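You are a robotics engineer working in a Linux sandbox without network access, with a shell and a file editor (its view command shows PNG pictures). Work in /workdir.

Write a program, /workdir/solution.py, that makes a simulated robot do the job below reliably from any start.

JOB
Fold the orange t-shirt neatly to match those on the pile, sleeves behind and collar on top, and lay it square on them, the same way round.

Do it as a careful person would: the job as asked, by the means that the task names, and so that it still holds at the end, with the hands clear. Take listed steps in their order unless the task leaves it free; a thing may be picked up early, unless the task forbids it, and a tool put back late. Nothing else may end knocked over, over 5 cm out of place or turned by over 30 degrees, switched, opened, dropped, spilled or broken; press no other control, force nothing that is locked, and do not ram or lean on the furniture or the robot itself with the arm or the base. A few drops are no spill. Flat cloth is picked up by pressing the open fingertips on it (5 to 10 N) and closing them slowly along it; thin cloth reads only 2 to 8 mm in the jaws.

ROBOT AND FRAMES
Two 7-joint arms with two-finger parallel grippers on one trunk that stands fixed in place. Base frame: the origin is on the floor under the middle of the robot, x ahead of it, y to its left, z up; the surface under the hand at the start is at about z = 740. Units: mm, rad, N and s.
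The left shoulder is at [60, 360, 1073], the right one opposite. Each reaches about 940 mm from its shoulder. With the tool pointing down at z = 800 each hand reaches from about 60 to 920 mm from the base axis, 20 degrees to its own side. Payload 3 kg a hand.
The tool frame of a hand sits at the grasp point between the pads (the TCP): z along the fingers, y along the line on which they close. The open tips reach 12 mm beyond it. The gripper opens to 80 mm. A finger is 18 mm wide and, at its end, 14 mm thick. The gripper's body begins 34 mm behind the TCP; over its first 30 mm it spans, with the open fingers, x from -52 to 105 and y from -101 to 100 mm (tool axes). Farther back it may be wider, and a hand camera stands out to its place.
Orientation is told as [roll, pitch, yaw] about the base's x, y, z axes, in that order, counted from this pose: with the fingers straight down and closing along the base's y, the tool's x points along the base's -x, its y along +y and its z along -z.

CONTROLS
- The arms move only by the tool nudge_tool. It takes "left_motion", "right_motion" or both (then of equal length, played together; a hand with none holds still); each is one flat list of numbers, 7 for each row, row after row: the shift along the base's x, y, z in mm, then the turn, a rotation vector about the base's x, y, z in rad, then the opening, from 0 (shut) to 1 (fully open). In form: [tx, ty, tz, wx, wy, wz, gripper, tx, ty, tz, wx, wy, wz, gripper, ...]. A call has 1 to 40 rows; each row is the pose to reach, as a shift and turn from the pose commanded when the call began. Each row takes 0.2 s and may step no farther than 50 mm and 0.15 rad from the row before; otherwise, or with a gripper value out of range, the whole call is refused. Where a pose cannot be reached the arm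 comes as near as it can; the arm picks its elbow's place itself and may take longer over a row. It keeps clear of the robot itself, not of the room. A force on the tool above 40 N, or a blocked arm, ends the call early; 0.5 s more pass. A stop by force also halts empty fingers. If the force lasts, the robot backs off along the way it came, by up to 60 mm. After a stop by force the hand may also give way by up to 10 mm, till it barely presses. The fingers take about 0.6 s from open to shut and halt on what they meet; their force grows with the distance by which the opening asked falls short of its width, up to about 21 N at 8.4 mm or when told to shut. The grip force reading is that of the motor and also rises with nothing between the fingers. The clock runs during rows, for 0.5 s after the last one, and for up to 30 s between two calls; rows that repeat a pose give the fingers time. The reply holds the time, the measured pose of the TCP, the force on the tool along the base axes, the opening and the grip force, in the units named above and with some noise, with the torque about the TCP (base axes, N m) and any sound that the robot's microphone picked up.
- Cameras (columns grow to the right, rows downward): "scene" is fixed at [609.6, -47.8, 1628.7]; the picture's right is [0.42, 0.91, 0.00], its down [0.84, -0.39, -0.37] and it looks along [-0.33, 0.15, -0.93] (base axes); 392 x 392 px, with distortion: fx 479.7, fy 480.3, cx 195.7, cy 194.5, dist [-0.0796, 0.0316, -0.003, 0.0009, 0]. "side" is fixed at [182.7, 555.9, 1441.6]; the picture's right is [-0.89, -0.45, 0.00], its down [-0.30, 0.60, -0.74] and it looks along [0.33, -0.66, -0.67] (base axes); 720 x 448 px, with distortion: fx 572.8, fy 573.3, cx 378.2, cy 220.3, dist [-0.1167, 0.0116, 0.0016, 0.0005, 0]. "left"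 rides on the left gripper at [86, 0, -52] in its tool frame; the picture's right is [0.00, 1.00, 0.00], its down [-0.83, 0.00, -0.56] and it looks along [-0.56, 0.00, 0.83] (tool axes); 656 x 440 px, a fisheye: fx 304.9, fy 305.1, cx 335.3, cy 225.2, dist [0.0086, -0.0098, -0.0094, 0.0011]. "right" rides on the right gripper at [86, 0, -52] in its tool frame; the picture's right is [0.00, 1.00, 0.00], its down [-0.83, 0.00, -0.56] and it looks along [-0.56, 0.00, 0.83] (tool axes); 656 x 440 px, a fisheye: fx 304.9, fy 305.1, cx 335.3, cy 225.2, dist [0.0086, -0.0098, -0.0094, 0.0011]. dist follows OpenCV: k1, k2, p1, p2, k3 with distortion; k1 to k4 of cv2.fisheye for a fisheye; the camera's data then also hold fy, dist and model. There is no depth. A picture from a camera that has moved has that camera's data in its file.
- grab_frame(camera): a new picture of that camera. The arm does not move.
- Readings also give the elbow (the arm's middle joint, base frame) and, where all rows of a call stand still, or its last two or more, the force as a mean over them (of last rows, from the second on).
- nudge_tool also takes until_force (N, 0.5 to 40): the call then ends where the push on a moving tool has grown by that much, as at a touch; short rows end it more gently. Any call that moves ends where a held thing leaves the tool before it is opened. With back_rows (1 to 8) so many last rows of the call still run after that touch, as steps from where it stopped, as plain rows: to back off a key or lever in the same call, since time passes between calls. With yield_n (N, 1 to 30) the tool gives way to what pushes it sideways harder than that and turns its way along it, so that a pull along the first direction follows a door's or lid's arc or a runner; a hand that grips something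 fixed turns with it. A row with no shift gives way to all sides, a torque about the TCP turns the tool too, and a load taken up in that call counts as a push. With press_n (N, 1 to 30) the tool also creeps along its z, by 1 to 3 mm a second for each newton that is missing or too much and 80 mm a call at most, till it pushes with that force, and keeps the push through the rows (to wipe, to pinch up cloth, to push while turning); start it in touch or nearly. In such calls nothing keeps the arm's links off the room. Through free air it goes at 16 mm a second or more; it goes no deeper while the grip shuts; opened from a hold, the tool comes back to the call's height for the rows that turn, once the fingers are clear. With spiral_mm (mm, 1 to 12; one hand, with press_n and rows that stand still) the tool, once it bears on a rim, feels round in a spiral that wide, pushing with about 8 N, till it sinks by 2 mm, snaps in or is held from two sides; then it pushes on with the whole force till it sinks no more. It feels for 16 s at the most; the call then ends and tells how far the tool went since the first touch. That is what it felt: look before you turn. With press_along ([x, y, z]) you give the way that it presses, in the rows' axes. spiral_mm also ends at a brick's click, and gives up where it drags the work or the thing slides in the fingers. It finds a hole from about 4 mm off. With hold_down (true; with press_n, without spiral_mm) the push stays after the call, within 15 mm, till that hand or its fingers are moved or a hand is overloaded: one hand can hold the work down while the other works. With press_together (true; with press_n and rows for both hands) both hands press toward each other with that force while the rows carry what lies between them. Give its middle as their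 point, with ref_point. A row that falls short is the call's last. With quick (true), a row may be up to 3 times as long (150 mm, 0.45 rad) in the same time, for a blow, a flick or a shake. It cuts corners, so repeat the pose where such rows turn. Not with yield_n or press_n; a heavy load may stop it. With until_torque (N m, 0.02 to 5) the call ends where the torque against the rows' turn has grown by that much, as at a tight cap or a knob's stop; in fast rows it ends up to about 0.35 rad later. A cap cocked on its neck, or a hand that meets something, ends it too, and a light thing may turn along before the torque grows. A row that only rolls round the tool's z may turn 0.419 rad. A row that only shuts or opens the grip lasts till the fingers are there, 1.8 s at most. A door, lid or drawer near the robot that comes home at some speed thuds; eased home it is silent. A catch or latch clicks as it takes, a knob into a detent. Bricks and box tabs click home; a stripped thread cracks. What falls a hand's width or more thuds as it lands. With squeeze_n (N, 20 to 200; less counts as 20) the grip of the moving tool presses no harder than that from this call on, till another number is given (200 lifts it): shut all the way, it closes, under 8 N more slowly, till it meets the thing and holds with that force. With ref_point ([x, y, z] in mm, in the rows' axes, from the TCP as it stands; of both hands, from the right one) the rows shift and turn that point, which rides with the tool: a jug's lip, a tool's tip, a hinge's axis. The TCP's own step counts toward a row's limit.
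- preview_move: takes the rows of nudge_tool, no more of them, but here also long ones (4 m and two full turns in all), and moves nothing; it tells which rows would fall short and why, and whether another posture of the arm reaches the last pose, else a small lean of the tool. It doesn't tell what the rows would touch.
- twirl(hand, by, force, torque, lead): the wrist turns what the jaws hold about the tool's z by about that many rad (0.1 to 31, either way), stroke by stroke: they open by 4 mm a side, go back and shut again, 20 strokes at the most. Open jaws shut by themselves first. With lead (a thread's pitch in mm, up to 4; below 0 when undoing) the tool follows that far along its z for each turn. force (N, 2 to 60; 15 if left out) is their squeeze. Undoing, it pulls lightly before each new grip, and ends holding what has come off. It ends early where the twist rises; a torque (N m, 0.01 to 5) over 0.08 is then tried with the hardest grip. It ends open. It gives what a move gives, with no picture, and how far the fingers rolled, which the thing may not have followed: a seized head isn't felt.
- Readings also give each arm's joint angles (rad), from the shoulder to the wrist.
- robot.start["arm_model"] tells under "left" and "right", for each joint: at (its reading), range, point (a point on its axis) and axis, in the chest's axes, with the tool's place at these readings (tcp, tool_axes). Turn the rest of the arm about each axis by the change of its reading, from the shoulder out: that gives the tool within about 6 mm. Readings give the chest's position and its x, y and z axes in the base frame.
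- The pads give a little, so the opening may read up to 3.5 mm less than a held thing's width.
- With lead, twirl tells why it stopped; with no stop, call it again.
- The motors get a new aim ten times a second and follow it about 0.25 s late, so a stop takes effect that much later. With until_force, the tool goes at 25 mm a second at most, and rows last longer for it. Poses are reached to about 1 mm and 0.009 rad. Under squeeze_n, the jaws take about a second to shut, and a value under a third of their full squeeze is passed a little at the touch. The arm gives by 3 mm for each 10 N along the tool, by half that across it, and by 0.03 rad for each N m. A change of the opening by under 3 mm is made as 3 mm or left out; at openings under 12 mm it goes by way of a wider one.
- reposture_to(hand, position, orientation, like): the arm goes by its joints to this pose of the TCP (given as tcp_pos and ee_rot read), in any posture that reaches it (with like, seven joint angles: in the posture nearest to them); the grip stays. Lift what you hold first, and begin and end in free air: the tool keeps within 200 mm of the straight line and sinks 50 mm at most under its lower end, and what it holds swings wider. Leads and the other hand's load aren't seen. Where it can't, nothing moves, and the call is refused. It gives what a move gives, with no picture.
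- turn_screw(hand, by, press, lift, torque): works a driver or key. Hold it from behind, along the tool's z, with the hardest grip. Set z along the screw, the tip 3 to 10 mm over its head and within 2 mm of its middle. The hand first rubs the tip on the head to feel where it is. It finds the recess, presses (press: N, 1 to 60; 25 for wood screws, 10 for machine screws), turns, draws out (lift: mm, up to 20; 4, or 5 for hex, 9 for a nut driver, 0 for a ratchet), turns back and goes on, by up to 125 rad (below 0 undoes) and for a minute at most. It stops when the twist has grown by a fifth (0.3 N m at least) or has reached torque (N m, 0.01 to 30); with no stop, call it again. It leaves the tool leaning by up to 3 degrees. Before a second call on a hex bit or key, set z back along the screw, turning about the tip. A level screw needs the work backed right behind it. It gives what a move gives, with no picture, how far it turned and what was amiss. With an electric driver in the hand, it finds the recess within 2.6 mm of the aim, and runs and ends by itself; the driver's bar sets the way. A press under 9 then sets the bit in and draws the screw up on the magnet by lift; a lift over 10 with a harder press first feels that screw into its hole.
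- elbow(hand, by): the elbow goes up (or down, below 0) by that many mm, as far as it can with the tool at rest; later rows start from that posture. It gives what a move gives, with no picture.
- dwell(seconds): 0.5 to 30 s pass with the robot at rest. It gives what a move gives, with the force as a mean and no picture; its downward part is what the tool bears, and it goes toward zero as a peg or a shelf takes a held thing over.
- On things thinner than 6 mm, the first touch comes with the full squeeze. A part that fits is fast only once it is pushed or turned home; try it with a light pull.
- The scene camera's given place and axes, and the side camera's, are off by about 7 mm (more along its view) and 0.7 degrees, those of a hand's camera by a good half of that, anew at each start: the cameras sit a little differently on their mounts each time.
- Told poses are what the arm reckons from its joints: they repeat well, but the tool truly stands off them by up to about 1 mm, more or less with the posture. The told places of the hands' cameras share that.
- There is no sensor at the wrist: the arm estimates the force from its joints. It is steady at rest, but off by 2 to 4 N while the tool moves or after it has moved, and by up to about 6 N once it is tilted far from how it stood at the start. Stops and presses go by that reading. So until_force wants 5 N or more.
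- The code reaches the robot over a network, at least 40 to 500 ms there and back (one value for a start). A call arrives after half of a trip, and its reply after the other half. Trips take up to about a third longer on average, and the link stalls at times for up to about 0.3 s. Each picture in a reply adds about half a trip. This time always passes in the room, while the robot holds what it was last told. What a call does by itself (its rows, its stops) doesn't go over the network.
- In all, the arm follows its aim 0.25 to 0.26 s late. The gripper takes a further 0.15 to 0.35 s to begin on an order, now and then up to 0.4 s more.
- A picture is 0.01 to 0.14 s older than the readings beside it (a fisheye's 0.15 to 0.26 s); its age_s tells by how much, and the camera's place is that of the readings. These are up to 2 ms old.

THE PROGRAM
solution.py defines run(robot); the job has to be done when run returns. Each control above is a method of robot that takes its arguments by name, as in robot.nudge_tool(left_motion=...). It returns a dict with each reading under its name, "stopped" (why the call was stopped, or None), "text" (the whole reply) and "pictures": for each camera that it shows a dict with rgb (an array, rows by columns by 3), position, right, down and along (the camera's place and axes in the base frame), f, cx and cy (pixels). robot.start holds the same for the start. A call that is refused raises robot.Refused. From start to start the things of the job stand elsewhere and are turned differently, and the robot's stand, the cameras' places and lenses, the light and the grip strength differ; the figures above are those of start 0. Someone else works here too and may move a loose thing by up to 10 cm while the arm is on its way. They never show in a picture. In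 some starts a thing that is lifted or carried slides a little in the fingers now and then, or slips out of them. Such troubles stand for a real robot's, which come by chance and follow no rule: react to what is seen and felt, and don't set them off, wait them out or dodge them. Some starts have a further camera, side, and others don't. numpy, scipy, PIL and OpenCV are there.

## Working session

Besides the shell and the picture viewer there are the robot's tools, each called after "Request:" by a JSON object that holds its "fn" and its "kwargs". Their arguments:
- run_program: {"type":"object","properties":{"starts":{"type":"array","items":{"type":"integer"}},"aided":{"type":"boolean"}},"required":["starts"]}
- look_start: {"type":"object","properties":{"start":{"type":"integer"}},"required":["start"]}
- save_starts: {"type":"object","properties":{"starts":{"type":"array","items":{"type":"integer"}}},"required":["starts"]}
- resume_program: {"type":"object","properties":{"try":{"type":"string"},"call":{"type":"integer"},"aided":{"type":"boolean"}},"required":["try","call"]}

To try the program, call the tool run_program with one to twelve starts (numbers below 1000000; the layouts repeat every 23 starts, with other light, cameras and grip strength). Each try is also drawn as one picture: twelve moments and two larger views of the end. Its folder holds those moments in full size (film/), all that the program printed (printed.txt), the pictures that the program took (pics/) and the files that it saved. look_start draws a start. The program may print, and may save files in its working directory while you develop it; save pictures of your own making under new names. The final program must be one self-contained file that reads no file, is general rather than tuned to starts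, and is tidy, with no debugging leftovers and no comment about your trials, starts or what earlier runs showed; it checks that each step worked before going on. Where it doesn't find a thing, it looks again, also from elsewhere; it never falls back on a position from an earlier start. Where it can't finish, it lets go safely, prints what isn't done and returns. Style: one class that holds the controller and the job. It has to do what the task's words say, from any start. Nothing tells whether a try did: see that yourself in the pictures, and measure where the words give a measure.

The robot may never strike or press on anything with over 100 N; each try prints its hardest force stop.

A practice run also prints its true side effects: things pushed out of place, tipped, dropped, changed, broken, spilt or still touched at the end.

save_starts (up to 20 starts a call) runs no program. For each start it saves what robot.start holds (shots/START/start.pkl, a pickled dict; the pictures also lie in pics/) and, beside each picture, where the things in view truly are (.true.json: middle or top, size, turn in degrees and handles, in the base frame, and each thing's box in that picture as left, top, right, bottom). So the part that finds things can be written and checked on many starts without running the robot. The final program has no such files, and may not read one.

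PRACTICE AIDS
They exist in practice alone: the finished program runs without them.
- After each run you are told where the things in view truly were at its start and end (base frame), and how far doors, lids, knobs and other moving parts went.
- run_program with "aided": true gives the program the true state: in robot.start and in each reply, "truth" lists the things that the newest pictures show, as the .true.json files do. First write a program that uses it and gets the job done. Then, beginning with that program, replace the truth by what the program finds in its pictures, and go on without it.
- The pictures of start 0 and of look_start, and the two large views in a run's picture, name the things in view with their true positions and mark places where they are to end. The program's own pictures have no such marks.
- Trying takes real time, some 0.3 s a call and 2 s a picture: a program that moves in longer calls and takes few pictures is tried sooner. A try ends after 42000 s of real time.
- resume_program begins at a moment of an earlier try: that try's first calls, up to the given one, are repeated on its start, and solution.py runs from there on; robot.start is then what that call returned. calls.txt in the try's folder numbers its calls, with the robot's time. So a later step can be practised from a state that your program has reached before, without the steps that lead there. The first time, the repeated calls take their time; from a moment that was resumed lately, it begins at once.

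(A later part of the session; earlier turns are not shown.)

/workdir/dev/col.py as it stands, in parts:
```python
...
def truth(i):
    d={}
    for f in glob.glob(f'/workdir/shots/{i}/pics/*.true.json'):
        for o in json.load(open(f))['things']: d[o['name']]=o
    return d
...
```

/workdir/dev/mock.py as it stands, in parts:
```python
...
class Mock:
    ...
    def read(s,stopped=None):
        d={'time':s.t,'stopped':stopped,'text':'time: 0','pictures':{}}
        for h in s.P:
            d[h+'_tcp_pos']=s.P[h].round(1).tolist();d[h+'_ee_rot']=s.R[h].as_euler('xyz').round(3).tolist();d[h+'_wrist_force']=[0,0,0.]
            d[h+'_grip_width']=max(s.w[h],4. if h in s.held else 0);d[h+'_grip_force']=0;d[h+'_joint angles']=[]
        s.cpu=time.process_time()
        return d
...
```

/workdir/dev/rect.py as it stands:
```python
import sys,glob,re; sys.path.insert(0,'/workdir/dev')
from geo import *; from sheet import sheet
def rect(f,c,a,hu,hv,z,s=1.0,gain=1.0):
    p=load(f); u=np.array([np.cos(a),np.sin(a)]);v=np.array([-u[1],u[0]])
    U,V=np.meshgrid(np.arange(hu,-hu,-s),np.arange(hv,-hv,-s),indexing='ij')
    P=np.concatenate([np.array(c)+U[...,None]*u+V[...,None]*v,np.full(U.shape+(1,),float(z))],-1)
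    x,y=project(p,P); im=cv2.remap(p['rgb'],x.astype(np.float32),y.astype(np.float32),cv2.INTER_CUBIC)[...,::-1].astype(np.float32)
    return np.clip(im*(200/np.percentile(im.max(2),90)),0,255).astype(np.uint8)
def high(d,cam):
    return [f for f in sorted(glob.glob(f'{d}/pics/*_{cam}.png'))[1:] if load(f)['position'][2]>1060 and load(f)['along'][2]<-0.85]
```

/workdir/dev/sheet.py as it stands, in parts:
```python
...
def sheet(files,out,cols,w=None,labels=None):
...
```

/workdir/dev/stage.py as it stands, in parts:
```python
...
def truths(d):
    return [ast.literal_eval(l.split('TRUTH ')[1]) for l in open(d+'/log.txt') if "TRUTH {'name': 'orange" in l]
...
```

Request:
{"fn": "run_program", "kwargs": {"starts": [0,1,3,11,8,12,17,18,19,22,6,21], "aided": true}}

```text
start 0: the program ran to its end; ended at 139 s after 67 calls; force stops 0; side effects: none; picture: runs/010_start0/film.png
truly, at the start (base frame, mm): orange t-shirt middle [500.0, 109.0, 742.0], its own corners (two of the hem, then the upper outer ends) [[263.0, -50.0, 742.0], [274.0, 283.0, 742.0], [623.0, 358.0, 743.0], [607.0, -147.0, 743.0]], the middle of its top edge [703.0, 103.0, 742.0], 100% lying open; folded blue t-shirt middle [467.0, -339.0, 771.0], turned -69.0 degrees; folded green t-shirt middle [476.0, -331.0, 750.0], turned -71.0 degrees
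truly, at the end (base frame, mm): orange t-shirt middle [442.0, -342.0, 791.0], its own corners (two of the hem, then the upper outer ends) [[518.0, -261.0, 797.0], [550.0, -328.0, 792.0], [449.0, -294.0, 798.0], [477.0, -380.0, 791.0]], the middle of its top edge [540.0, -303.0, 791.0], 28% lying open; folded blue t-shirt middle [464.0, -349.0, 771.0], turned -67.0 degrees; folded green t-shirt middle [475.0, -333.0, 750.0], turned -71.0 degrees

start 1: the program ran to its end; ended at 99 s after 48 calls; force stops 0; side effects: kid tee is still touched; picture: runs/010_start1/film.png
truly, at the start (base frame, mm): orange t-shirt middle [594.0, 85.0, 742.0], its own corners (two of the hem, then the upper outer ends) [[388.0, -112.0, 742.0], [342.0, 218.0, 742.0], [672.0, 351.0, 743.0], [743.0, -149.0, 743.0]], the middle of its top edge [795.0, 113.0, 742.0], 100% lying open; folded blue t-shirt middle [568.0, -337.0, 771.0], turned -92.0 degrees; folded green t-shirt middle [578.0, -336.0, 750.0], turned -95.0 degrees
truly, at the end (base frame, mm): orange t-shirt middle [609.0, 81.0, 746.0], its own corners (two of the hem, then the upper outer ends) [[395.0, 9.0, 758.0], [382.0, 69.0, 758.0], [724.0, 54.0, 751.0], [708.0, 155.0, 754.0]], the middle of its top edge [797.0, 123.0, 742.0], 54% lying open; folded green t-shirt middle [578.0, -336.0, 750.0], turned -95.0 degrees; folded blue t-shirt middle [568.0, -337.0, 771.0], turned -92.0 degrees
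FAILED Trouble('the fingers closed on nothing')

start 3: the program ran to its end; ended at 129 s after 66 calls; force stops 0; side effects: none; picture: runs/010_start3/film.png
truly, at the start (base frame, mm): orange t-shirt middle [553.0, -1.0, 742.0], its own corners (two of the hem, then the upper outer ends) [[349.0, -201.0, 742.0], [299.0, 129.0, 742.0], [628.0, 266.0, 743.0], [705.0, -233.0, 743.0]], the middle of its top edge [753.0, 30.0, 742.0], 100% lying open; folded blue t-shirt middle [511.0, -443.0, 771.0], turned -101.0 degrees; folded green t-shirt middle [521.0, -445.0, 750.0], turned -104.0 degrees
truly, at the end (base frame, mm): orange t-shirt middle [490.0, -441.0, 791.0], its own corners (two of the hem, then the upper outer ends) [[613.0, -413.0, 791.0], [598.0, -495.0, 790.0], [517.0, -396.0, 798.0], [489.0, -482.0, 795.0]], the middle of its top edge [587.0, -462.0, 788.0], 29% lying open; folded blue t-shirt middle [483.0, -462.0, 771.0], turned -99.0 degrees; folded green t-shirt middle [520.0, -445.0, 750.0], turned -104.0 degrees

start 11: the program ran to its end; ended at 137 s after 70 calls; force stops 0; side effects: none; picture: runs/010_start11/film.png
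truly, at the start (base frame, mm): orange t-shirt middle [498.0, 36.0, 742.0], its own corners (two of the hem, then the upper outer ends) [[294.0, -164.0, 742.0], [244.0, 166.0, 742.0], [573.0, 303.0, 743.0], [650.0, -196.0, 743.0]], the middle of its top edge [698.0, 67.0, 742.0], 100% lying open; folded blue t-shirt middle [379.0, -379.0, 771.0], turned -89.0 degrees; folded green t-shirt middle [389.0, -375.0, 750.0], turned -91.0 degrees
truly, at the end (base frame, mm): orange t-shirt middle [344.0, -378.0, 793.0], its own corners (two of the hem, then the upper outer ends) [[430.0, -349.0, 789.0], [428.0, -424.0, 792.0], [381.0, -336.0, 796.0], [362.0, -431.0, 791.0]], the middle of its top edge [460.0, -397.0, 783.0], 28% lying open; folded blue t-shirt middle [379.0, -379.0, 771.0], turned -89.0 degrees; folded green t-shirt middle [389.0, -375.0, 750.0], turned -91.0 degrees
FAILED Trouble('a hand fell short of its place')

start 8: the program ran to its end; ended at 138 s after 67 calls; force stops 0; side effects: none; picture: runs/010_start8/film.png
truly, at the start (base frame, mm): orange t-shirt middle [569.0, -68.0, 742.0], its own corners (two of the hem, then the upper outer ends) [[352.0, -253.0, 742.0], [325.0, 79.0, 742.0], [663.0, 192.0, 743.0], [704.0, -311.0, 743.0]], the middle of its top edge [771.0, -52.0, 742.0], 100% lying open; folded blue t-shirt middle [601.0, -464.0, 771.0], turned -65.0 degrees; folded green t-shirt middle [608.0, -458.0, 750.0], turned -68.0 degrees
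truly, at the end (base frame, mm): orange t-shirt middle [567.0, -479.0, 787.0], its own corners (two of the hem, then the upper outer ends) [[635.0, -406.0, 775.0], [666.0, -464.0, 786.0], [557.0, -418.0, 791.0], [610.0, -503.0, 791.0]], the middle of its top edge [660.0, -428.0, 770.0], 27% lying open; folded blue t-shirt middle [569.0, -544.0, 771.0], turned -61.0 degrees; folded green t-shirt middle [606.0, -463.0, 750.0], turned -68.0 degrees

start 12: the program ran to its end; ended at 100 s after 41 calls; force stops 0; side effects: kid tee is still touched; picture: runs/010_start12/film.png
truly, at the start (base frame, mm): orange t-shirt middle [505.0, 12.0, 742.0], its own corners (two of the hem, then the upper outer ends) [[275.0, -157.0, 742.0], [272.0, 176.0, 742.0], [617.0, 266.0, 743.0], [623.0, -239.0, 743.0]], the middle of its top edge [708.0, 14.0, 742.0], 100% lying open; folded blue t-shirt middle [402.0, -403.0, 771.0], turned -119.0 degrees; folded green t-shirt middle [410.0, -399.0, 750.0], turned -121.0 degrees
truly, at the end (base frame, mm): orange t-shirt middle [608.0, 24.0, 747.0], its own corners (two of the hem, then the upper outer ends) [[383.0, 1.0, 757.0], [389.0, 56.0, 758.0], [718.0, -36.0, 752.0], [717.0, 80.0, 754.0]], the middle of its top edge [793.0, 25.0, 760.0], 51% lying open
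FAILED Trouble('stopped in row 4 (right hand): the held thing left the tool; the commanded pose is now the measured one')

start 17: the program ran to its end; ended at 125 s after 65 calls; force stops 0; side effects: none; picture: runs/010_start17/film.png
truly, at the start (base frame, mm): orange t-shirt middle [542.0, 16.0, 742.0], its own corners (two of the hem, then the upper outer ends) [[377.0, -216.0, 742.0], [269.0, 99.0, 742.0], [569.0, 292.0, 743.0], [732.0, -185.0, 743.0]], the middle of its top edge [734.0, 82.0, 742.0], 100% lying open; folded blue t-shirt middle [376.0, -429.0, 771.0], turned -75.0 degrees; folded green t-shirt middle [386.0, -417.0, 750.0], turned -78.0 degrees
truly, at the end (base frame, mm): orange t-shirt middle [330.0, -438.0, 792.0], its own corners (two of the hem, then the upper outer ends) [[423.0, -386.0, 791.0], [438.0, -437.0, 793.0], [339.0, -378.0, 798.0], [365.0, -494.0, 791.0]], the middle of its top edge [435.0, -417.0, 790.0], 26% lying open; folded blue t-shirt middle [376.0, -429.0, 771.0], turned -75.0 degrees; folded green t-shirt middle [386.0, -417.0, 750.0], turned -78.0 degrees
FAILED Trouble('a hand fell short of its place')

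start 18: the program ran to its end; ended at 148 s after 68 calls; force stops 0; side effects: none; picture: runs/010_start18/film.png
truly, at the start (base frame, mm): orange t-shirt middle [573.0, -57.0, 742.0], its own corners (two of the hem, then the upper outer ends) [[367.0, -254.0, 742.0], [320.0, 75.0, 742.0], [651.0, 209.0, 743.0], [722.0, -291.0, 743.0]], the middle of its top edge [774.0, -28.0, 742.0], 100% lying open; folded blue t-shirt middle [605.0, -445.0, 771.0], turned -92.0 degrees; folded green t-shirt middle [615.0, -444.0, 750.0], turned -95.0 degrees
truly, at the end (base frame, mm): orange t-shirt middle [575.0, -433.0, 792.0], its own corners (two of the hem, then the upper outer ends) [[668.0, -387.0, 794.0], [675.0, -462.0, 791.0], [605.0, -385.0, 804.0], [590.0, -474.0, 790.0]], the middle of its top edge [688.0, -428.0, 785.0], 28% lying open; folded blue t-shirt middle [603.0, -447.0, 771.0], turned -91.0 degrees; folded green t-shirt middle [615.0, -444.0, 750.0], turned -95.0 degrees

start 19: the program ran to its end; ended at 142 s after 65 calls; force stops 0; side effects: none; picture: runs/010_start19/film.png
truly, at the start (base frame, mm): orange t-shirt middle [503.0, 24.0, 742.0], its own corners (two of the hem, then the upper outer ends) [[291.0, -167.0, 742.0], [255.0, 164.0, 742.0], [590.0, 287.0, 743.0], [645.0, -215.0, 743.0]], the middle of its top edge [705.0, 46.0, 742.0], 100% lying open; folded blue t-shirt middle [529.0, -427.0, 771.0], turned -58.0 degrees; folded green t-shirt middle [534.0, -421.0, 750.0], turned -61.0 degrees
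truly, at the end (base frame, mm): orange t-shirt middle [512.0, -442.0, 791.0], its own corners (two of the hem, then the upper outer ends) [[585.0, -347.0, 792.0], [625.0, -407.0, 793.0], [504.0, -390.0, 796.0], [535.0, -479.0, 791.0]], the middle of its top edge [602.0, -398.0, 788.0], 29% lying open; folded blue t-shirt middle [522.0, -456.0, 771.0], turned -56.0 degrees; folded green t-shirt middle [534.0, -422.0, 750.0], turned -61.0 degrees

start 22: the program ran to its end; ended at 63 s after 34 calls; force stops 0; side effects: none; picture: runs/010_start22/film.png
truly, at the start (base frame, mm): orange t-shirt middle [552.0, 154.0, 742.0], its own corners (two of the hem, then the upper outer ends) [[312.0, 0.0, 742.0], [330.0, 333.0, 742.0], [681.0, 399.0, 743.0], [653.0, -105.0, 743.0]], the middle of its top edge [755.0, 142.0, 742.0], 100% lying open; folded blue t-shirt middle [567.0, -346.0, 771.0], turned -100.0 degrees; folded green t-shirt middle [577.0, -348.0, 750.0], turned -103.0 degrees
truly, at the end (base frame, mm): orange t-shirt middle [547.0, 151.0, 746.0], its own corners (two of the hem, then the upper outer ends) [[321.0, 134.0, 758.0], [321.0, 189.0, 758.0], [656.0, 91.0, 749.0], [663.0, 189.0, 758.0]], the middle of its top edge [749.0, 143.0, 742.0], 55% lying open; folded green t-shirt middle [577.0, -348.0, 750.0], turned -103.0 degrees; folded blue t-shirt middle [567.0, -346.0, 771.0], turned -100.0 degrees
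FAILED Trouble('the cloth has moved')

start 6: the program ran to its end; ended at 82 s after 40 calls; force stops 0; side effects: kid tee is still touched; picture: runs/010_start6/film.png
truly, at the start (base frame, mm): orange t-shirt middle [549.0, 120.0, 742.0], its own corners (two of the hem, then the upper outer ends) [[316.0, -44.0, 742.0], [319.0, 289.0, 742.0], [666.0, 372.0, 743.0], [662.0, -133.0, 743.0]], the middle of its top edge [752.0, 118.0, 742.0], 100% lying open; folded blue t-shirt middle [399.0, -344.0, 771.0], turned -78.0 degrees; folded green t-shirt middle [410.0, -332.0, 750.0], turned -81.0 degrees
truly, at the end (base frame, mm): orange t-shirt middle [610.0, 123.0, 747.0], its own corners (two of the hem, then the upper outer ends) [[386.0, 86.0, 758.0], [382.0, 150.0, 758.0], [719.0, 76.0, 752.0], [718.0, 185.0, 754.0]], the middle of its top edge [788.0, 132.0, 764.0], 52% lying open
FAILED Trouble('stopped in row 4 (right hand): the held thing left the tool; the commanded pose is now the measured one')

start 21: the program ran to its end; ended at 160 s after 65 calls; force stops 0; side effects: kid tee is still touched; picture: runs/010_start21/film.png
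truly, at the start (base frame, mm): orange t-shirt middle [525.0, 33.0, 742.0], its own corners (two of the hem, then the upper outer ends) [[295.0, -135.0, 742.0], [292.0, 197.0, 742.0], [638.0, 286.0, 743.0], [642.0, -218.0, 743.0]], the middle of its top edge [728.0, 35.0, 742.0], 100% lying open; folded blue t-shirt middle [426.0, -367.0, 771.0], turned -88.0 degrees; folded green t-shirt middle [436.0, -362.0, 750.0], turned -91.0 degrees
truly, at the end (base frame, mm): orange t-shirt middle [381.0, -374.0, 794.0], its own corners (two of the hem, then the upper outer ends) [[513.0, -329.0, 799.0], [511.0, -404.0, 797.0], [387.0, -321.0, 803.0], [367.0, -430.0, 791.0]], the middle of its top edge [414.0, -421.0, 806.0], 28% lying open; folded blue t-shirt middle [426.0, -367.0, 771.0], turned -88.0 degrees; folded green t-shirt middle [436.0, -362.0, 750.0], turned -91.0 degrees
FAILED Trouble('a hand fell short of its place')
```

```bash
cd /workdir; for s in 1 12 6 22; do echo "== $s"; grep -v '^   TRUTH\|preview' runs/010_start$s/log.txt | grep -v '^  File\|^    \^\|^    self\|^    raise\|^    mid\|^    try\|Traceback' | tail -14 | cut -c1-260; done
```

```text
== 1
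#41 t=75.2 real=1678 rows=2  | r [776.1, 36.5, 763.6] r[-13, -7, 100] Fz6.3 w35.6 g0 j[0.3, 1.3, 0.4, 1.0, -0.5, 0.7, -1.0]
#42 t=84.5 real=2004 rows=26  | r [763.1, 34.9, 759.3] r[-13, -8, 99] Fz8.6 w0.0 g28 j[0.2, 1.2, 0.4, 1.1, -0.5, 0.7, -1.0]
   MISSED right
#43 t=85.5 real=2032 rows=2  | r [760.9, 34.0, 777.2] r[-13, -8, 99] Fz-0.8 w0.0 g28 j[0.2, 1.2, 0.4, 1.1, -0.5, 0.7, -1.0]
#44 t=86.5 real=2056 rows=2  | r [769.8, 35.5, 777.4] r[-10, -6, 99] Fz1.4 w36.0 g0 j[0.3, 1.2, 0.4, 1.0, -0.5, 0.8, -1.1]
#45 t=87.5 real=2081 rows=2  | r [770.6, 35.8, 763.2] r[-11, -6, 100] Fz2.1 w36.0 g0 j[0.3, 1.3, 0.4, 1.0, -0.5, 0.8, -1.0]
#46 t=96.3 real=2321 rows=26  | r [757.5, 34.4, 758.9] r[-11, -6, 100] Fz9.9 w0.0 g28 j[0.2, 1.2, 0.4, 1.1, -0.5, 0.7, -1.0]
   MISSED right
#47 t=97.5 real=2356 rows=2  | r [755.8, 34.2, 778.4] r[-11, -6, 100] Fz1.7 w0.0 g28 j[0.2, 1.2, 0.4, 1.1, -0.5, 0.7, -1.0]
#48 t=99.0 real=2400 rows=2  | r [764.6, 34.3, 777.2] r[-8, -6, 99] Fz-0.3 w36.0 g0 j[0.3, 1.2, 0.4, 1.0, -0.5, 0.8, -1.0]
         ~~~~^^^^^^^^^^^^
    ~~~~~~~~~~^^^^^^^^^^^^^^^^^^^^^^^^^
<run_path>.Trouble: the fingers closed on nothing

== 12
   drift left [7.1 0. ] 1.2 130
#35 grab_frame {'camera': 'right'}
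   drift right [ 7.1 -1.5] 1.1 140
#37 t=83.6 real=1826 rows=3  | l [695.2, 89.1, 759.4] r[-8, -3, -89] Fz2.1 w36.4 g0 j[0.0, 1.0, 0.4, 1.4, -0.3, 0.9, -1.0] | r [693.9, -62.1, 761.0] r[8, -3, 90] Fz0.6 w36.4 g0 j[0.2, 1.0, 0.3, 1.4, -0.2, 0.9, -1.1]
#38 t=95.3 real=2180 rows=26  | l [679.9, 88.6, 756.4] r[-8, -3, -89] Fz8.2 w3.2 g25 j[0.0, 1.0, 0.4, 1.5, -0.3, 0.8, -1.0] | r [679.5, -61.0, 755.8] r[8, -3, 90] Fz8.2 w4.2 g6 j[0.2, 1.0, 0.3, 1.5, -0.2, 0.9, -1.0]
#40 t=98.0 real=2259 rows=8  | l [792.5, 89.1, 759.3] r[0, -6, -90] Fz2.0 w3.2 g25 j[0.1, 1.2, 0.4, 1.0, -0.3, 1.0, -1.1] | r [790.4, -61.1, 757.8] r[-2, -7, 91] Fz2.4 w0.0 g19 j[0.2, 1.2, 0.3, 1.0, -0.2, 0.9, -1.2]
#41 t=99.5 real=2301 rows=22 stopped in row 4 (right hand): the held thing left the tool; the commanded pose is now the measured one | l [770.1, 89.7, 787.7] r[-1, -5, -90] Fz0.7 w3.1 g25 j[0.1, 1.1, 0.4, 1.2, -0.3, 0.9, -1.1] | r [768.0, -60.8, 785.9] r[0, -5
   TEXT ['stopped in row 4 (right hand): the held thing left the tool; the commanded pose is now the measured one']
         ~~~~^^^^^^^^^^^^
    ~~~~~~~~~~~~~~^^^^^^^^^^^^^
    ~~~~~~~~~~~^^^^^^^^^^^^^^^^^^^^^^^^^^^^^^^^^^^^^^^^^^^^^^^^^^^^^^^^^^^^^^^^^^
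    ~~~~~~~~~^^^^^^^^^^^^^^^^^^^^^^^^^^^^^^^^^^^^
<run_path>.Trouble: stopped in row 4 (right hand): the held thing left the tool; the commanded pose is now the measured one

== 6
   drift left [-1. -3.] 0.9 119
#34 grab_frame {'camera': 'right'}
   drift right [1.6 0.8] 1.4 146
#36 t=64.2 real=1318 rows=3  | l [739.1, 196.8, 758.3] r[-8, -2, -90] Fz2.1 w36.1 g0 j[-0.2, 1.1, 0.6, 1.4, -0.5, 1.0, -1.1] | r [738.9, 47.8, 759.6] r[-2, -8, 91] Fz3.7 w36.0 g0 j[0.4, 1.2, 0.3, 1.0, -0.2, 0.9, -1.0]
#37 t=78.9 real=1840 rows=26  | l [722.8, 195.9, 756.3] r[-8, -2, -89] Fz8.5 w3.9 g25 j[-0.2, 1.0, 0.6, 1.5, -0.5, 0.9, -1.1] | r [724.9, 48.8, 757.9] r[-3, -8, 90] Fz7.4 w2.0 g25 j[0.4, 1.2, 0.3, 1.1, -0.2, 0.8, -1.0]
#39 t=80.7 real=1911 rows=5  | l [785.9, 196.2, 757.8] r[-8, -2, -89] Fz3.4 w3.6 g25 j[-0.1, 1.2, 0.5, 1.0, -0.5, 1.1, -1.2] | r [787.7, 49.0, 761.5] r[-16, -15, 94] Fz6.5 w1.8 g25 j[0.3, 1.3, 0.3, 1.0, -0.2, 0.5, -1.1]
#40 t=82.1 real=1968 rows=22 stopped in row 4 (right hand): the held thing left the tool; the commanded pose is now the measured one | l [767.4, 197.2, 790.4] r[-6, -2, -90] Fz1.1 w3.2 g25 j[-0.2, 1.1, 0.6, 1.3, -0.5, 1.0, -1.1] | r [769.3, 48.5, 792.9] r[-9, 
   TEXT ['stopped in row 4 (right hand): the held thing left the tool; the commanded pose is now the measured one']
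         ~~~~^^^^^^^^^^^^
    ~~~~~~~~~~~~~~^^^^^^^^^^^^^
    ~~~~~~~~~~~^^^^^^^^^^^^^^^^^^^^^^^^^^^^^^^^^^^^^^^^^^^^^^^^^^^^^^^^^^^^^^^^^^
    ~~~~~~~~~^^^^^^^^^^^^^^^^^^^^^^^^^^^^^^^^^^^^
<run_path>.Trouble: stopped in row 4 (right hand): the held thing left the tool; the commanded pose is now the measured one

== 22
#30 grab_frame {'camera': 'left'}
{'origin': [314.5, 163.6], 'angle': -3.2, 'length': 432.5, 'width': 184.7, 'taper': 0.1, 'skew': -0.7, 'collar': 0.3, 'jut': 1.7}
collar 0.22 -10
#32 t=62.7 real=1188 rows=18  | l [730.4, 220.3, 804.6] r[-8, -2, -93] Fz0.1 w36.2 g0 j[-0.5, 1.1, 0.9, 1.4, -0.8, 1.1, -1.0] | r [718.8, 63.1, 802.3] r[2, -5, 87] Fz0.1 w36.1 g0 j[0.6, 1.1, -0.0, 1.0, 0.2, 1.0, -1.0]
#33 grab_frame {'camera': 'left'}
   drift left [14.2  0. ] 0.7 129
#34 grab_frame {'camera': 'right'}
   drift right [21.   1.8] 1.7 143
         ~~~~^^^^^^^^^^^^
    ~~~~~~~~~~^^^^^^^^^^^^^^^^^^^^^^^^^
    grip.drift = self.drift(hand, outline, TABLE + thickness / 2 + 1)
                 ~~~~~~~~~~^^^^^^^^^^^^^^^^^^^^^^^^^^^^^^^^^^^^^^^^^^
<run_path>.Trouble: the cloth has moved
```

```bash
cd /workdir; python3 - <<'E'
import sys; sys.path.insert(0,'dev')
from rect import *; from col import truth; from stage import truths
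ims=[];lab=[]
for s in (0,3,8,18,19,11,17,21):
    d=f'runs/010_start{s}'
    R=sorted(glob.glob(d+'/pics/*_right.png'));L=sorted(glob.glob(d+'/pics/*_left.png'))
    b=truth(s)['folded blue t-shirt'];T=truths(d)
    ok='FAILED' not in open(d+'/printed.txt').read()
    F=high(d,'left')
    ims.append(rect(F[3],T[3]['centre'][:2],np.pi+np.radians(0),150,140,752,1.0));lab.append(f's{s} top {T[3]["top_z"]}')
    if ok:
        ims.append(rect(R[-1],b['centre'][:2],np.radians(b['yaw']+90),150,140,790,1.0));lab.append(f'end {T[-1]["top_z"]}')
    else:
        ims.append(rect(L[-1],b['centre'][:2],np.radians(b['yaw']+90),150,140,790,1.0));lab.append(f'left {T[-1]["top_z"]}')
sheet(ims,'/tmp/a.png',6,None,lab)
E
```

```text
(no output)
```

View /tmp/a.png

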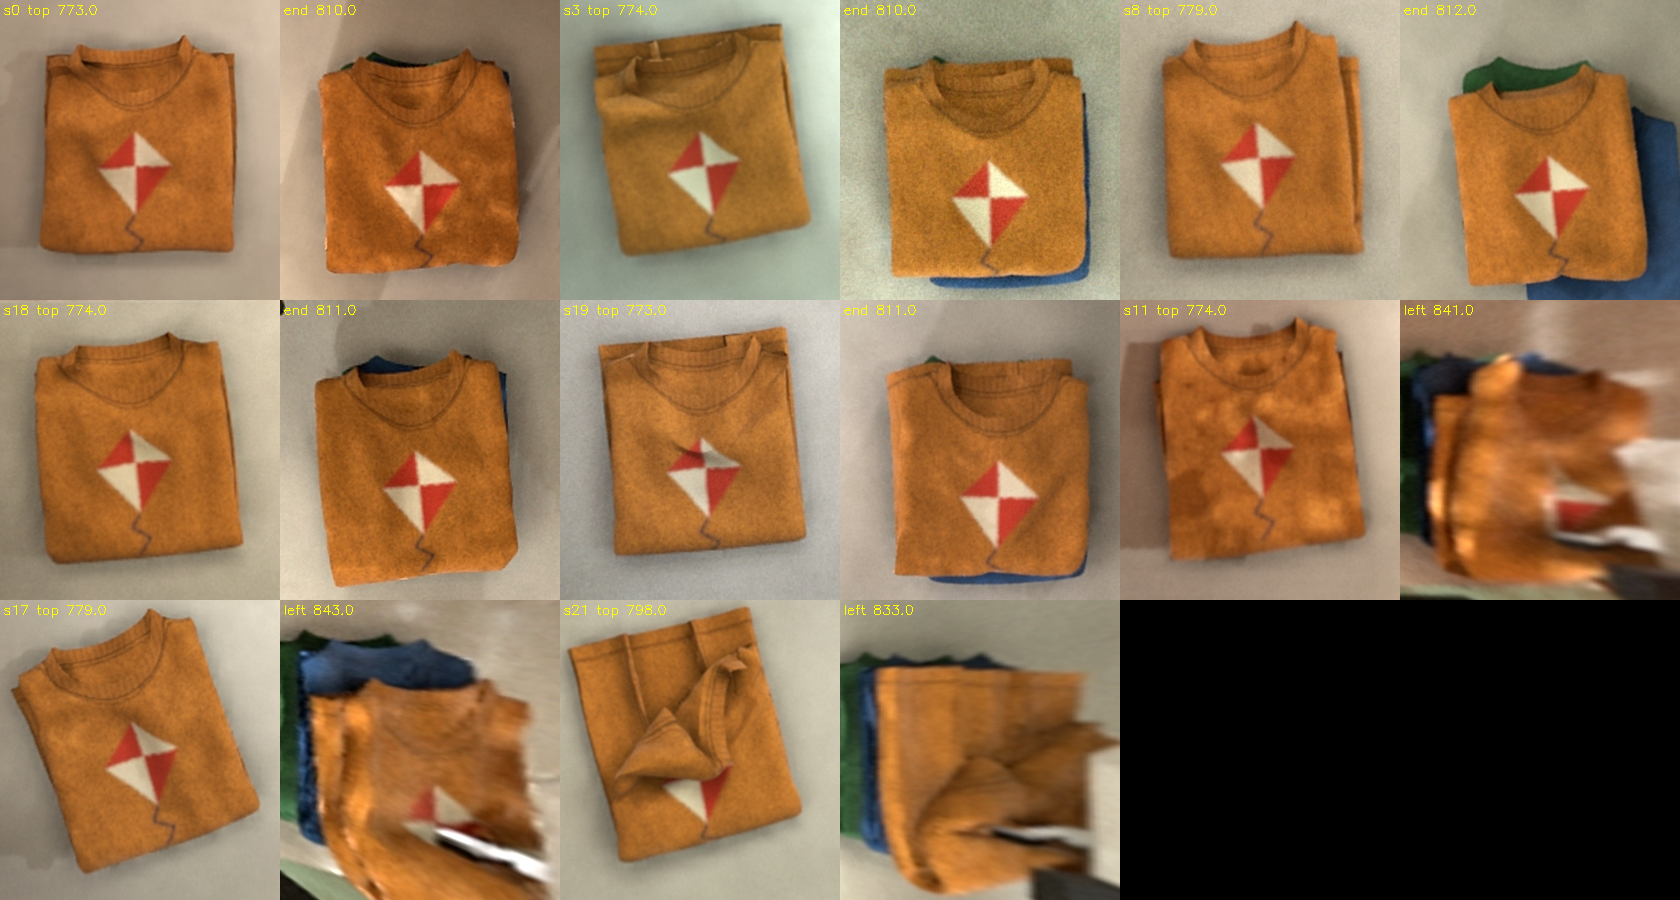

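```bash
cd /workdir; grep -h -A3 'grab_frame' runs/010_start{0,1,3,11,8,12,17,18,19,22,6,21}/log.txt | grep drift | awk '{printf "%s; ", $0} NR%7==0{print ""}' | tr -s ' ' | cut -c1-300; echo; for s in 0 1 3 11 8 12 17 18 19 22 6 21; do echo -n "s$s "; sed -n '/^collar/,/^{/p' runs/010_start$s/log.txt | grep 'drift\|MISSED\|rows=26' | sed 's/j\[[^]]*\]//g; s/real=[0-9]*//' | tr -s ' ' | tr '\n' ' ' | cut -c1-420; echo; done
python3 - <<'E'
import sys; sys.path.insert(0,'dev')
from rect import *; from col import truth; from stage import truths
ims=[];lab=[]
for s in (22,12,21):
    d=f'runs/010_start{s}';T=truths(d)
    F=high(d,'left');A=sorted(glob.glob(d+'/pics/*t.png'));k=A.index(F[2])
    for f in A[k:k+3]:
        ims.append(rect(f,np.array(T[2]['neck'][:2])-[40,0],0,90,130,744,0.6));lab.append(f's{s} '+f[-13:])
        cv2.drawMarker(ims[-1],(int(130/.6),int(50/.6)),(255,255,255))
sheet(ims,'/tmp/a.png',3,None,lab)
E
```

```text
 drift right [-5.3 6.3] 0.6 128; drift left [2.9 8.2] 1.0 224; drift left [-2.7 -1.5] 0.6 124; drift right [ 0.2 -3.6] 1.1 224; drift left [ 5.5 -2.5] 1.1 121; drift right [ 7.1 -0.7] 1.1 124; drift right [-2.3 14.5] 1.8 169; 
 drift right [-0.2 0.6] 0.4 125; drift left [2.3 1.8] 1.0 218; drift left [-0.9 -4. ] 0.4 128; drift right [ 0.6 -5. ] 1.0 223; drift left [ 7.2 -1.3] 0.8 124; drift right [ 6.5 -1.1] 1.2 180; drift right [3.4 1.3] 0.6 128; 
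 drift left [3.9 2.2] 1.0 218; drift left [ 2.3 -1.1] 0.5 122; drift right [ 8.1 -5.6] 1.3 228; drift left [14.1 1.9] 0.8 133; drift right [14.5 0.4] 1.1 149; drift right [1.1 8.5] 1.6 159; drift right [ 4.4 10.3] 0.5 124; 
 drift left [5.8 7.3] 1.3 220; drift left [0.8 0.2] 0.8 115; drift right [13.2 -0.4] 1.8 213; drift left [8.2 4.1] 1.3 130; drift right [ 8.1 10.7] 1.6 121; drift right [-1.6 9.3] 3.2 256; drift right [-3.7 1.1] 0.6 123; 
 drift left [-1.9 2.7] 1.2 226; drift left [-3.8 -4. ] 0.4 128; drift right [-0.3 -4.1] 1.0 223; drift left [3.6 0.4] 1.1 129; drift right [7.4 0.5] 1.0 123; drift right [-5.9 11.4] 1.9 173; drift right [-3.2 2.6] 0.6 131; 
 drift left [2.6 2.9] 1.0 217; drift left [-2.2 -1.2] 0.5 124; drift right [-1.4 1.8] 0.8 216; drift left [7.1 0. ] 1.2 130; drift right [ 7.1 -1.5] 1.1 140; drift right [ 8.5 -0.1] 0.5 118; drift left [1.9 1.7] 2.2 218; 
 drift left [3.4 2.5] 0.6 120; drift right [4.8 2.1] 0.9 221; drift left [12.9 5. ] 1.0 137; drift right [9.4 3.1] 1.6 143; drift right [-3.4 8.2] 4.5 317; drift right [-8.5 6.2] 0.6 133; drift left [1.2 9.9] 1.3 224; 
 drift left [-2.8 2.3] 0.5 136; drift right [-7.5 4.1] 0.7 211; drift left [-1.6 -1.5] 0.7 126; drift right [-2.3 5.7] 0.9 121; drift right [-6.4 13.9] 3.0 157; drift right [-3.5 2.2] 0.8 138; drift left [ 0.4 -0.3] 0.9 219; 
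 drift left [-4.9 -4.1] 0.5 129; drift right [-1.4 -5. ] 0.9 229; drift left [ 3.5 -3. ] 0.8 130; drift right [ 4. -1.3] 1.3 142; drift right [-1.4 6.4] 0.9 174; drift right [ 3.2 -3.6] 0.6 128; drift left [5.3 3.9] 0.9 219; 
 drift left [ 2.6 -2.5] 0.5 118; drift right [ 3.2 -7.9] 1.1 223; drift left [14.2 0. ] 0.7 129; drift right [21. 1.8] 1.7 143; drift right [-3.5 0.5] 0.7 131; drift left [-1.2 3.2] 1.2 220; drift left [-0.2 -5. ] 0.5 124; 
 drift right [-1.7 -1.9] 0.9 223; drift left [-1. -3.] 0.9 119; drift right [1.6 0.8] 1.4 146; drift right [-3.4 6.2] 0.4 130; drift left [1.6 6.4] 0.9 219; drift left [-2.5 1.1] 0.5 122; drift right [-1.5 0.7] 0.9 213; 
 drift left [5.5 1.8] 1.1 132; drift right [5.4 2.2] 1.3 129; drift right [-0.8 2.1] 2.8 299; 

s0  drift left [ 5.5 -2.5] 1.1 121  drift right [ 7.1 -0.7] 1.1 124 #39 t=86.6 rows=26 | l [672.3, 179.3, 756.7] r[-8, -1, -91] Fz7.7 w3.6 g21 | r [672.2, 24.7, 755.7] r[8, -2, 89] Fz6.9 w1.9 g21  

s1  drift left [ 7.2 -1.3] 0.8 124  drift right [ 6.5 -1.1] 1.2 180 #37 t=69.9 rows=26 stopped in row 21 (left hand): the held thing left the tool; the commanded pose is now the measured one | l [759.5, 186.9, 756.3] r[-8, -2, -81] Fz2.6 w3.6 g1 | r [779.4, 37.8, 762.3] r[-18, -12, 101] Fz2.9 w3.2 g0   MISSED right #42 t=84.5 rows=26 | r [763.1, 34.9, 759.3] r[-13, -8, 99] Fz8.6 w0.0 g28   MISSED right #46 t=96.3 rows=2

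s3  drift left [14.1 1.9] 0.8 133  drift right [14.5 0.4] 1.1 149 #37 t=75.6 rows=26 | l [717.1, 101.8, 754.3] r[-8, -3, -81] Fz7.2 w1.9 g30 | r [736.1, -48.5, 756.8] r[5, -3, 99] Fz7.5 w2.1 g30  

s11  drift left [8.2 4.1] 1.3 130  drift right [ 8.1 10.7] 1.6 121 #38 t=68.6 rows=26 stopped in row 21 (left hand): the held thing left the tool; the commanded pose is now the measured one | l [659.8, 136.9, 756.1] r[-8, -2, -80] Fz3.0 w4.7 g1 | r [686.6, -6.2, 756.4] r[7, -2, 100] Fz2.3 w4.4 g1   MISSED right #43 t=80.5 rows=26 stopped in row 21 (right hand): the held thing left the tool; the commanded pose is now the 

s8  drift left [3.6 0.4] 1.1 129  drift right [7.4 0.5] 1.0 123 #39 t=79.6 rows=26 | l [733.9, 21.8, 755.9] r[-5, -4, -85] Fz7.4 w3.8 g32 | r [745.9, -128.4, 755.7] r[8, -2, 95] Fz8.5 w2.9 g33  

s12  drift left [7.1 0. ] 1.2 130  drift right [ 7.1 -1.5] 1.1 140 #38 t=95.3 rows=26 | l [679.9, 88.6, 756.4] r[-8, -3, -89] Fz8.2 w3.2 g25 | r [679.5, -61.0, 755.8] r[8, -3, 90] Fz8.2 w4.2 g6  

s17  drift left [12.9 5. ] 1.0 137  drift right [9.4 3.1] 1.6 143 #38 t=70.5 rows=26 stopped in row 21 (right hand): the held thing left the tool; the commanded pose is now the measured one | l [692.1, 147.0, 757.0] r[-8, -3, -71] Fz4.1 w5.9 g4 | r [734.8, 7.7, 758.1] r[-2, -5, 109] Fz3.8 w4.8 g1  

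s18  drift left [-1.6 -1.5] 0.7 126  drift right [-2.3 5.7] 0.9 121 #37 t=81.8 rows=26 stopped in row 20 (right hand): the held thing left the tool; the commanded pose is now the measured one | l [739.4, 36.0, 756.9] r[-7, -4, -81] Fz2.7 w4.2 g0 | r [760.7, -99.2, 756.5] r[5, -3, 99] Fz0.7 w5.1 g2  

s19  drift left [ 3.5 -3. ] 0.8 130  drift right [ 4. -1.3] 1.3 142 #37 t=79.2 rows=26 | l [671.4, 113.8, 756.5] r[-8, -3, -84] Fz7.6 w2.0 g23 | r [684.7, -29.7, 756.1] r[8, -3, 95] Fz6.6 w2.0 g23  

s22  drift left [14.2 0. ] 0.7 129  drift right [21. 1.8] 1.7 143  grip.drift = self.drift(hand, outline, TABLE + thickness / 2 + 1)  File "solution.py", line 416, in drift 

s6  drift left [-1. -3.] 0.9 119  drift right [1.6 0.8] 1.4 146 #37 t=78.9 rows=26 | l [722.8, 195.9, 756.3] r[-8, -2, -89] Fz8.5 w3.9 g25 | r [724.9, 48.8, 757.9] r[-3, -8, 90] Fz7.4 w2.0 g25  

s21  drift left [5.5 1.8] 1.1 132  drift right [5.4 2.2] 1.3 129 #38 t=92.9 rows=26 stopped in row 18 (left hand): the held thing left the tool; the commanded pose is now the measured one | l [705.4, 108.3, 757.0] r[-7, -4, -89] Fz1.5 w7.4 g3 | r [707.6, -37.4, 756.6] r[7, -3, 90] Fz1.9 w5.8 g1  
```

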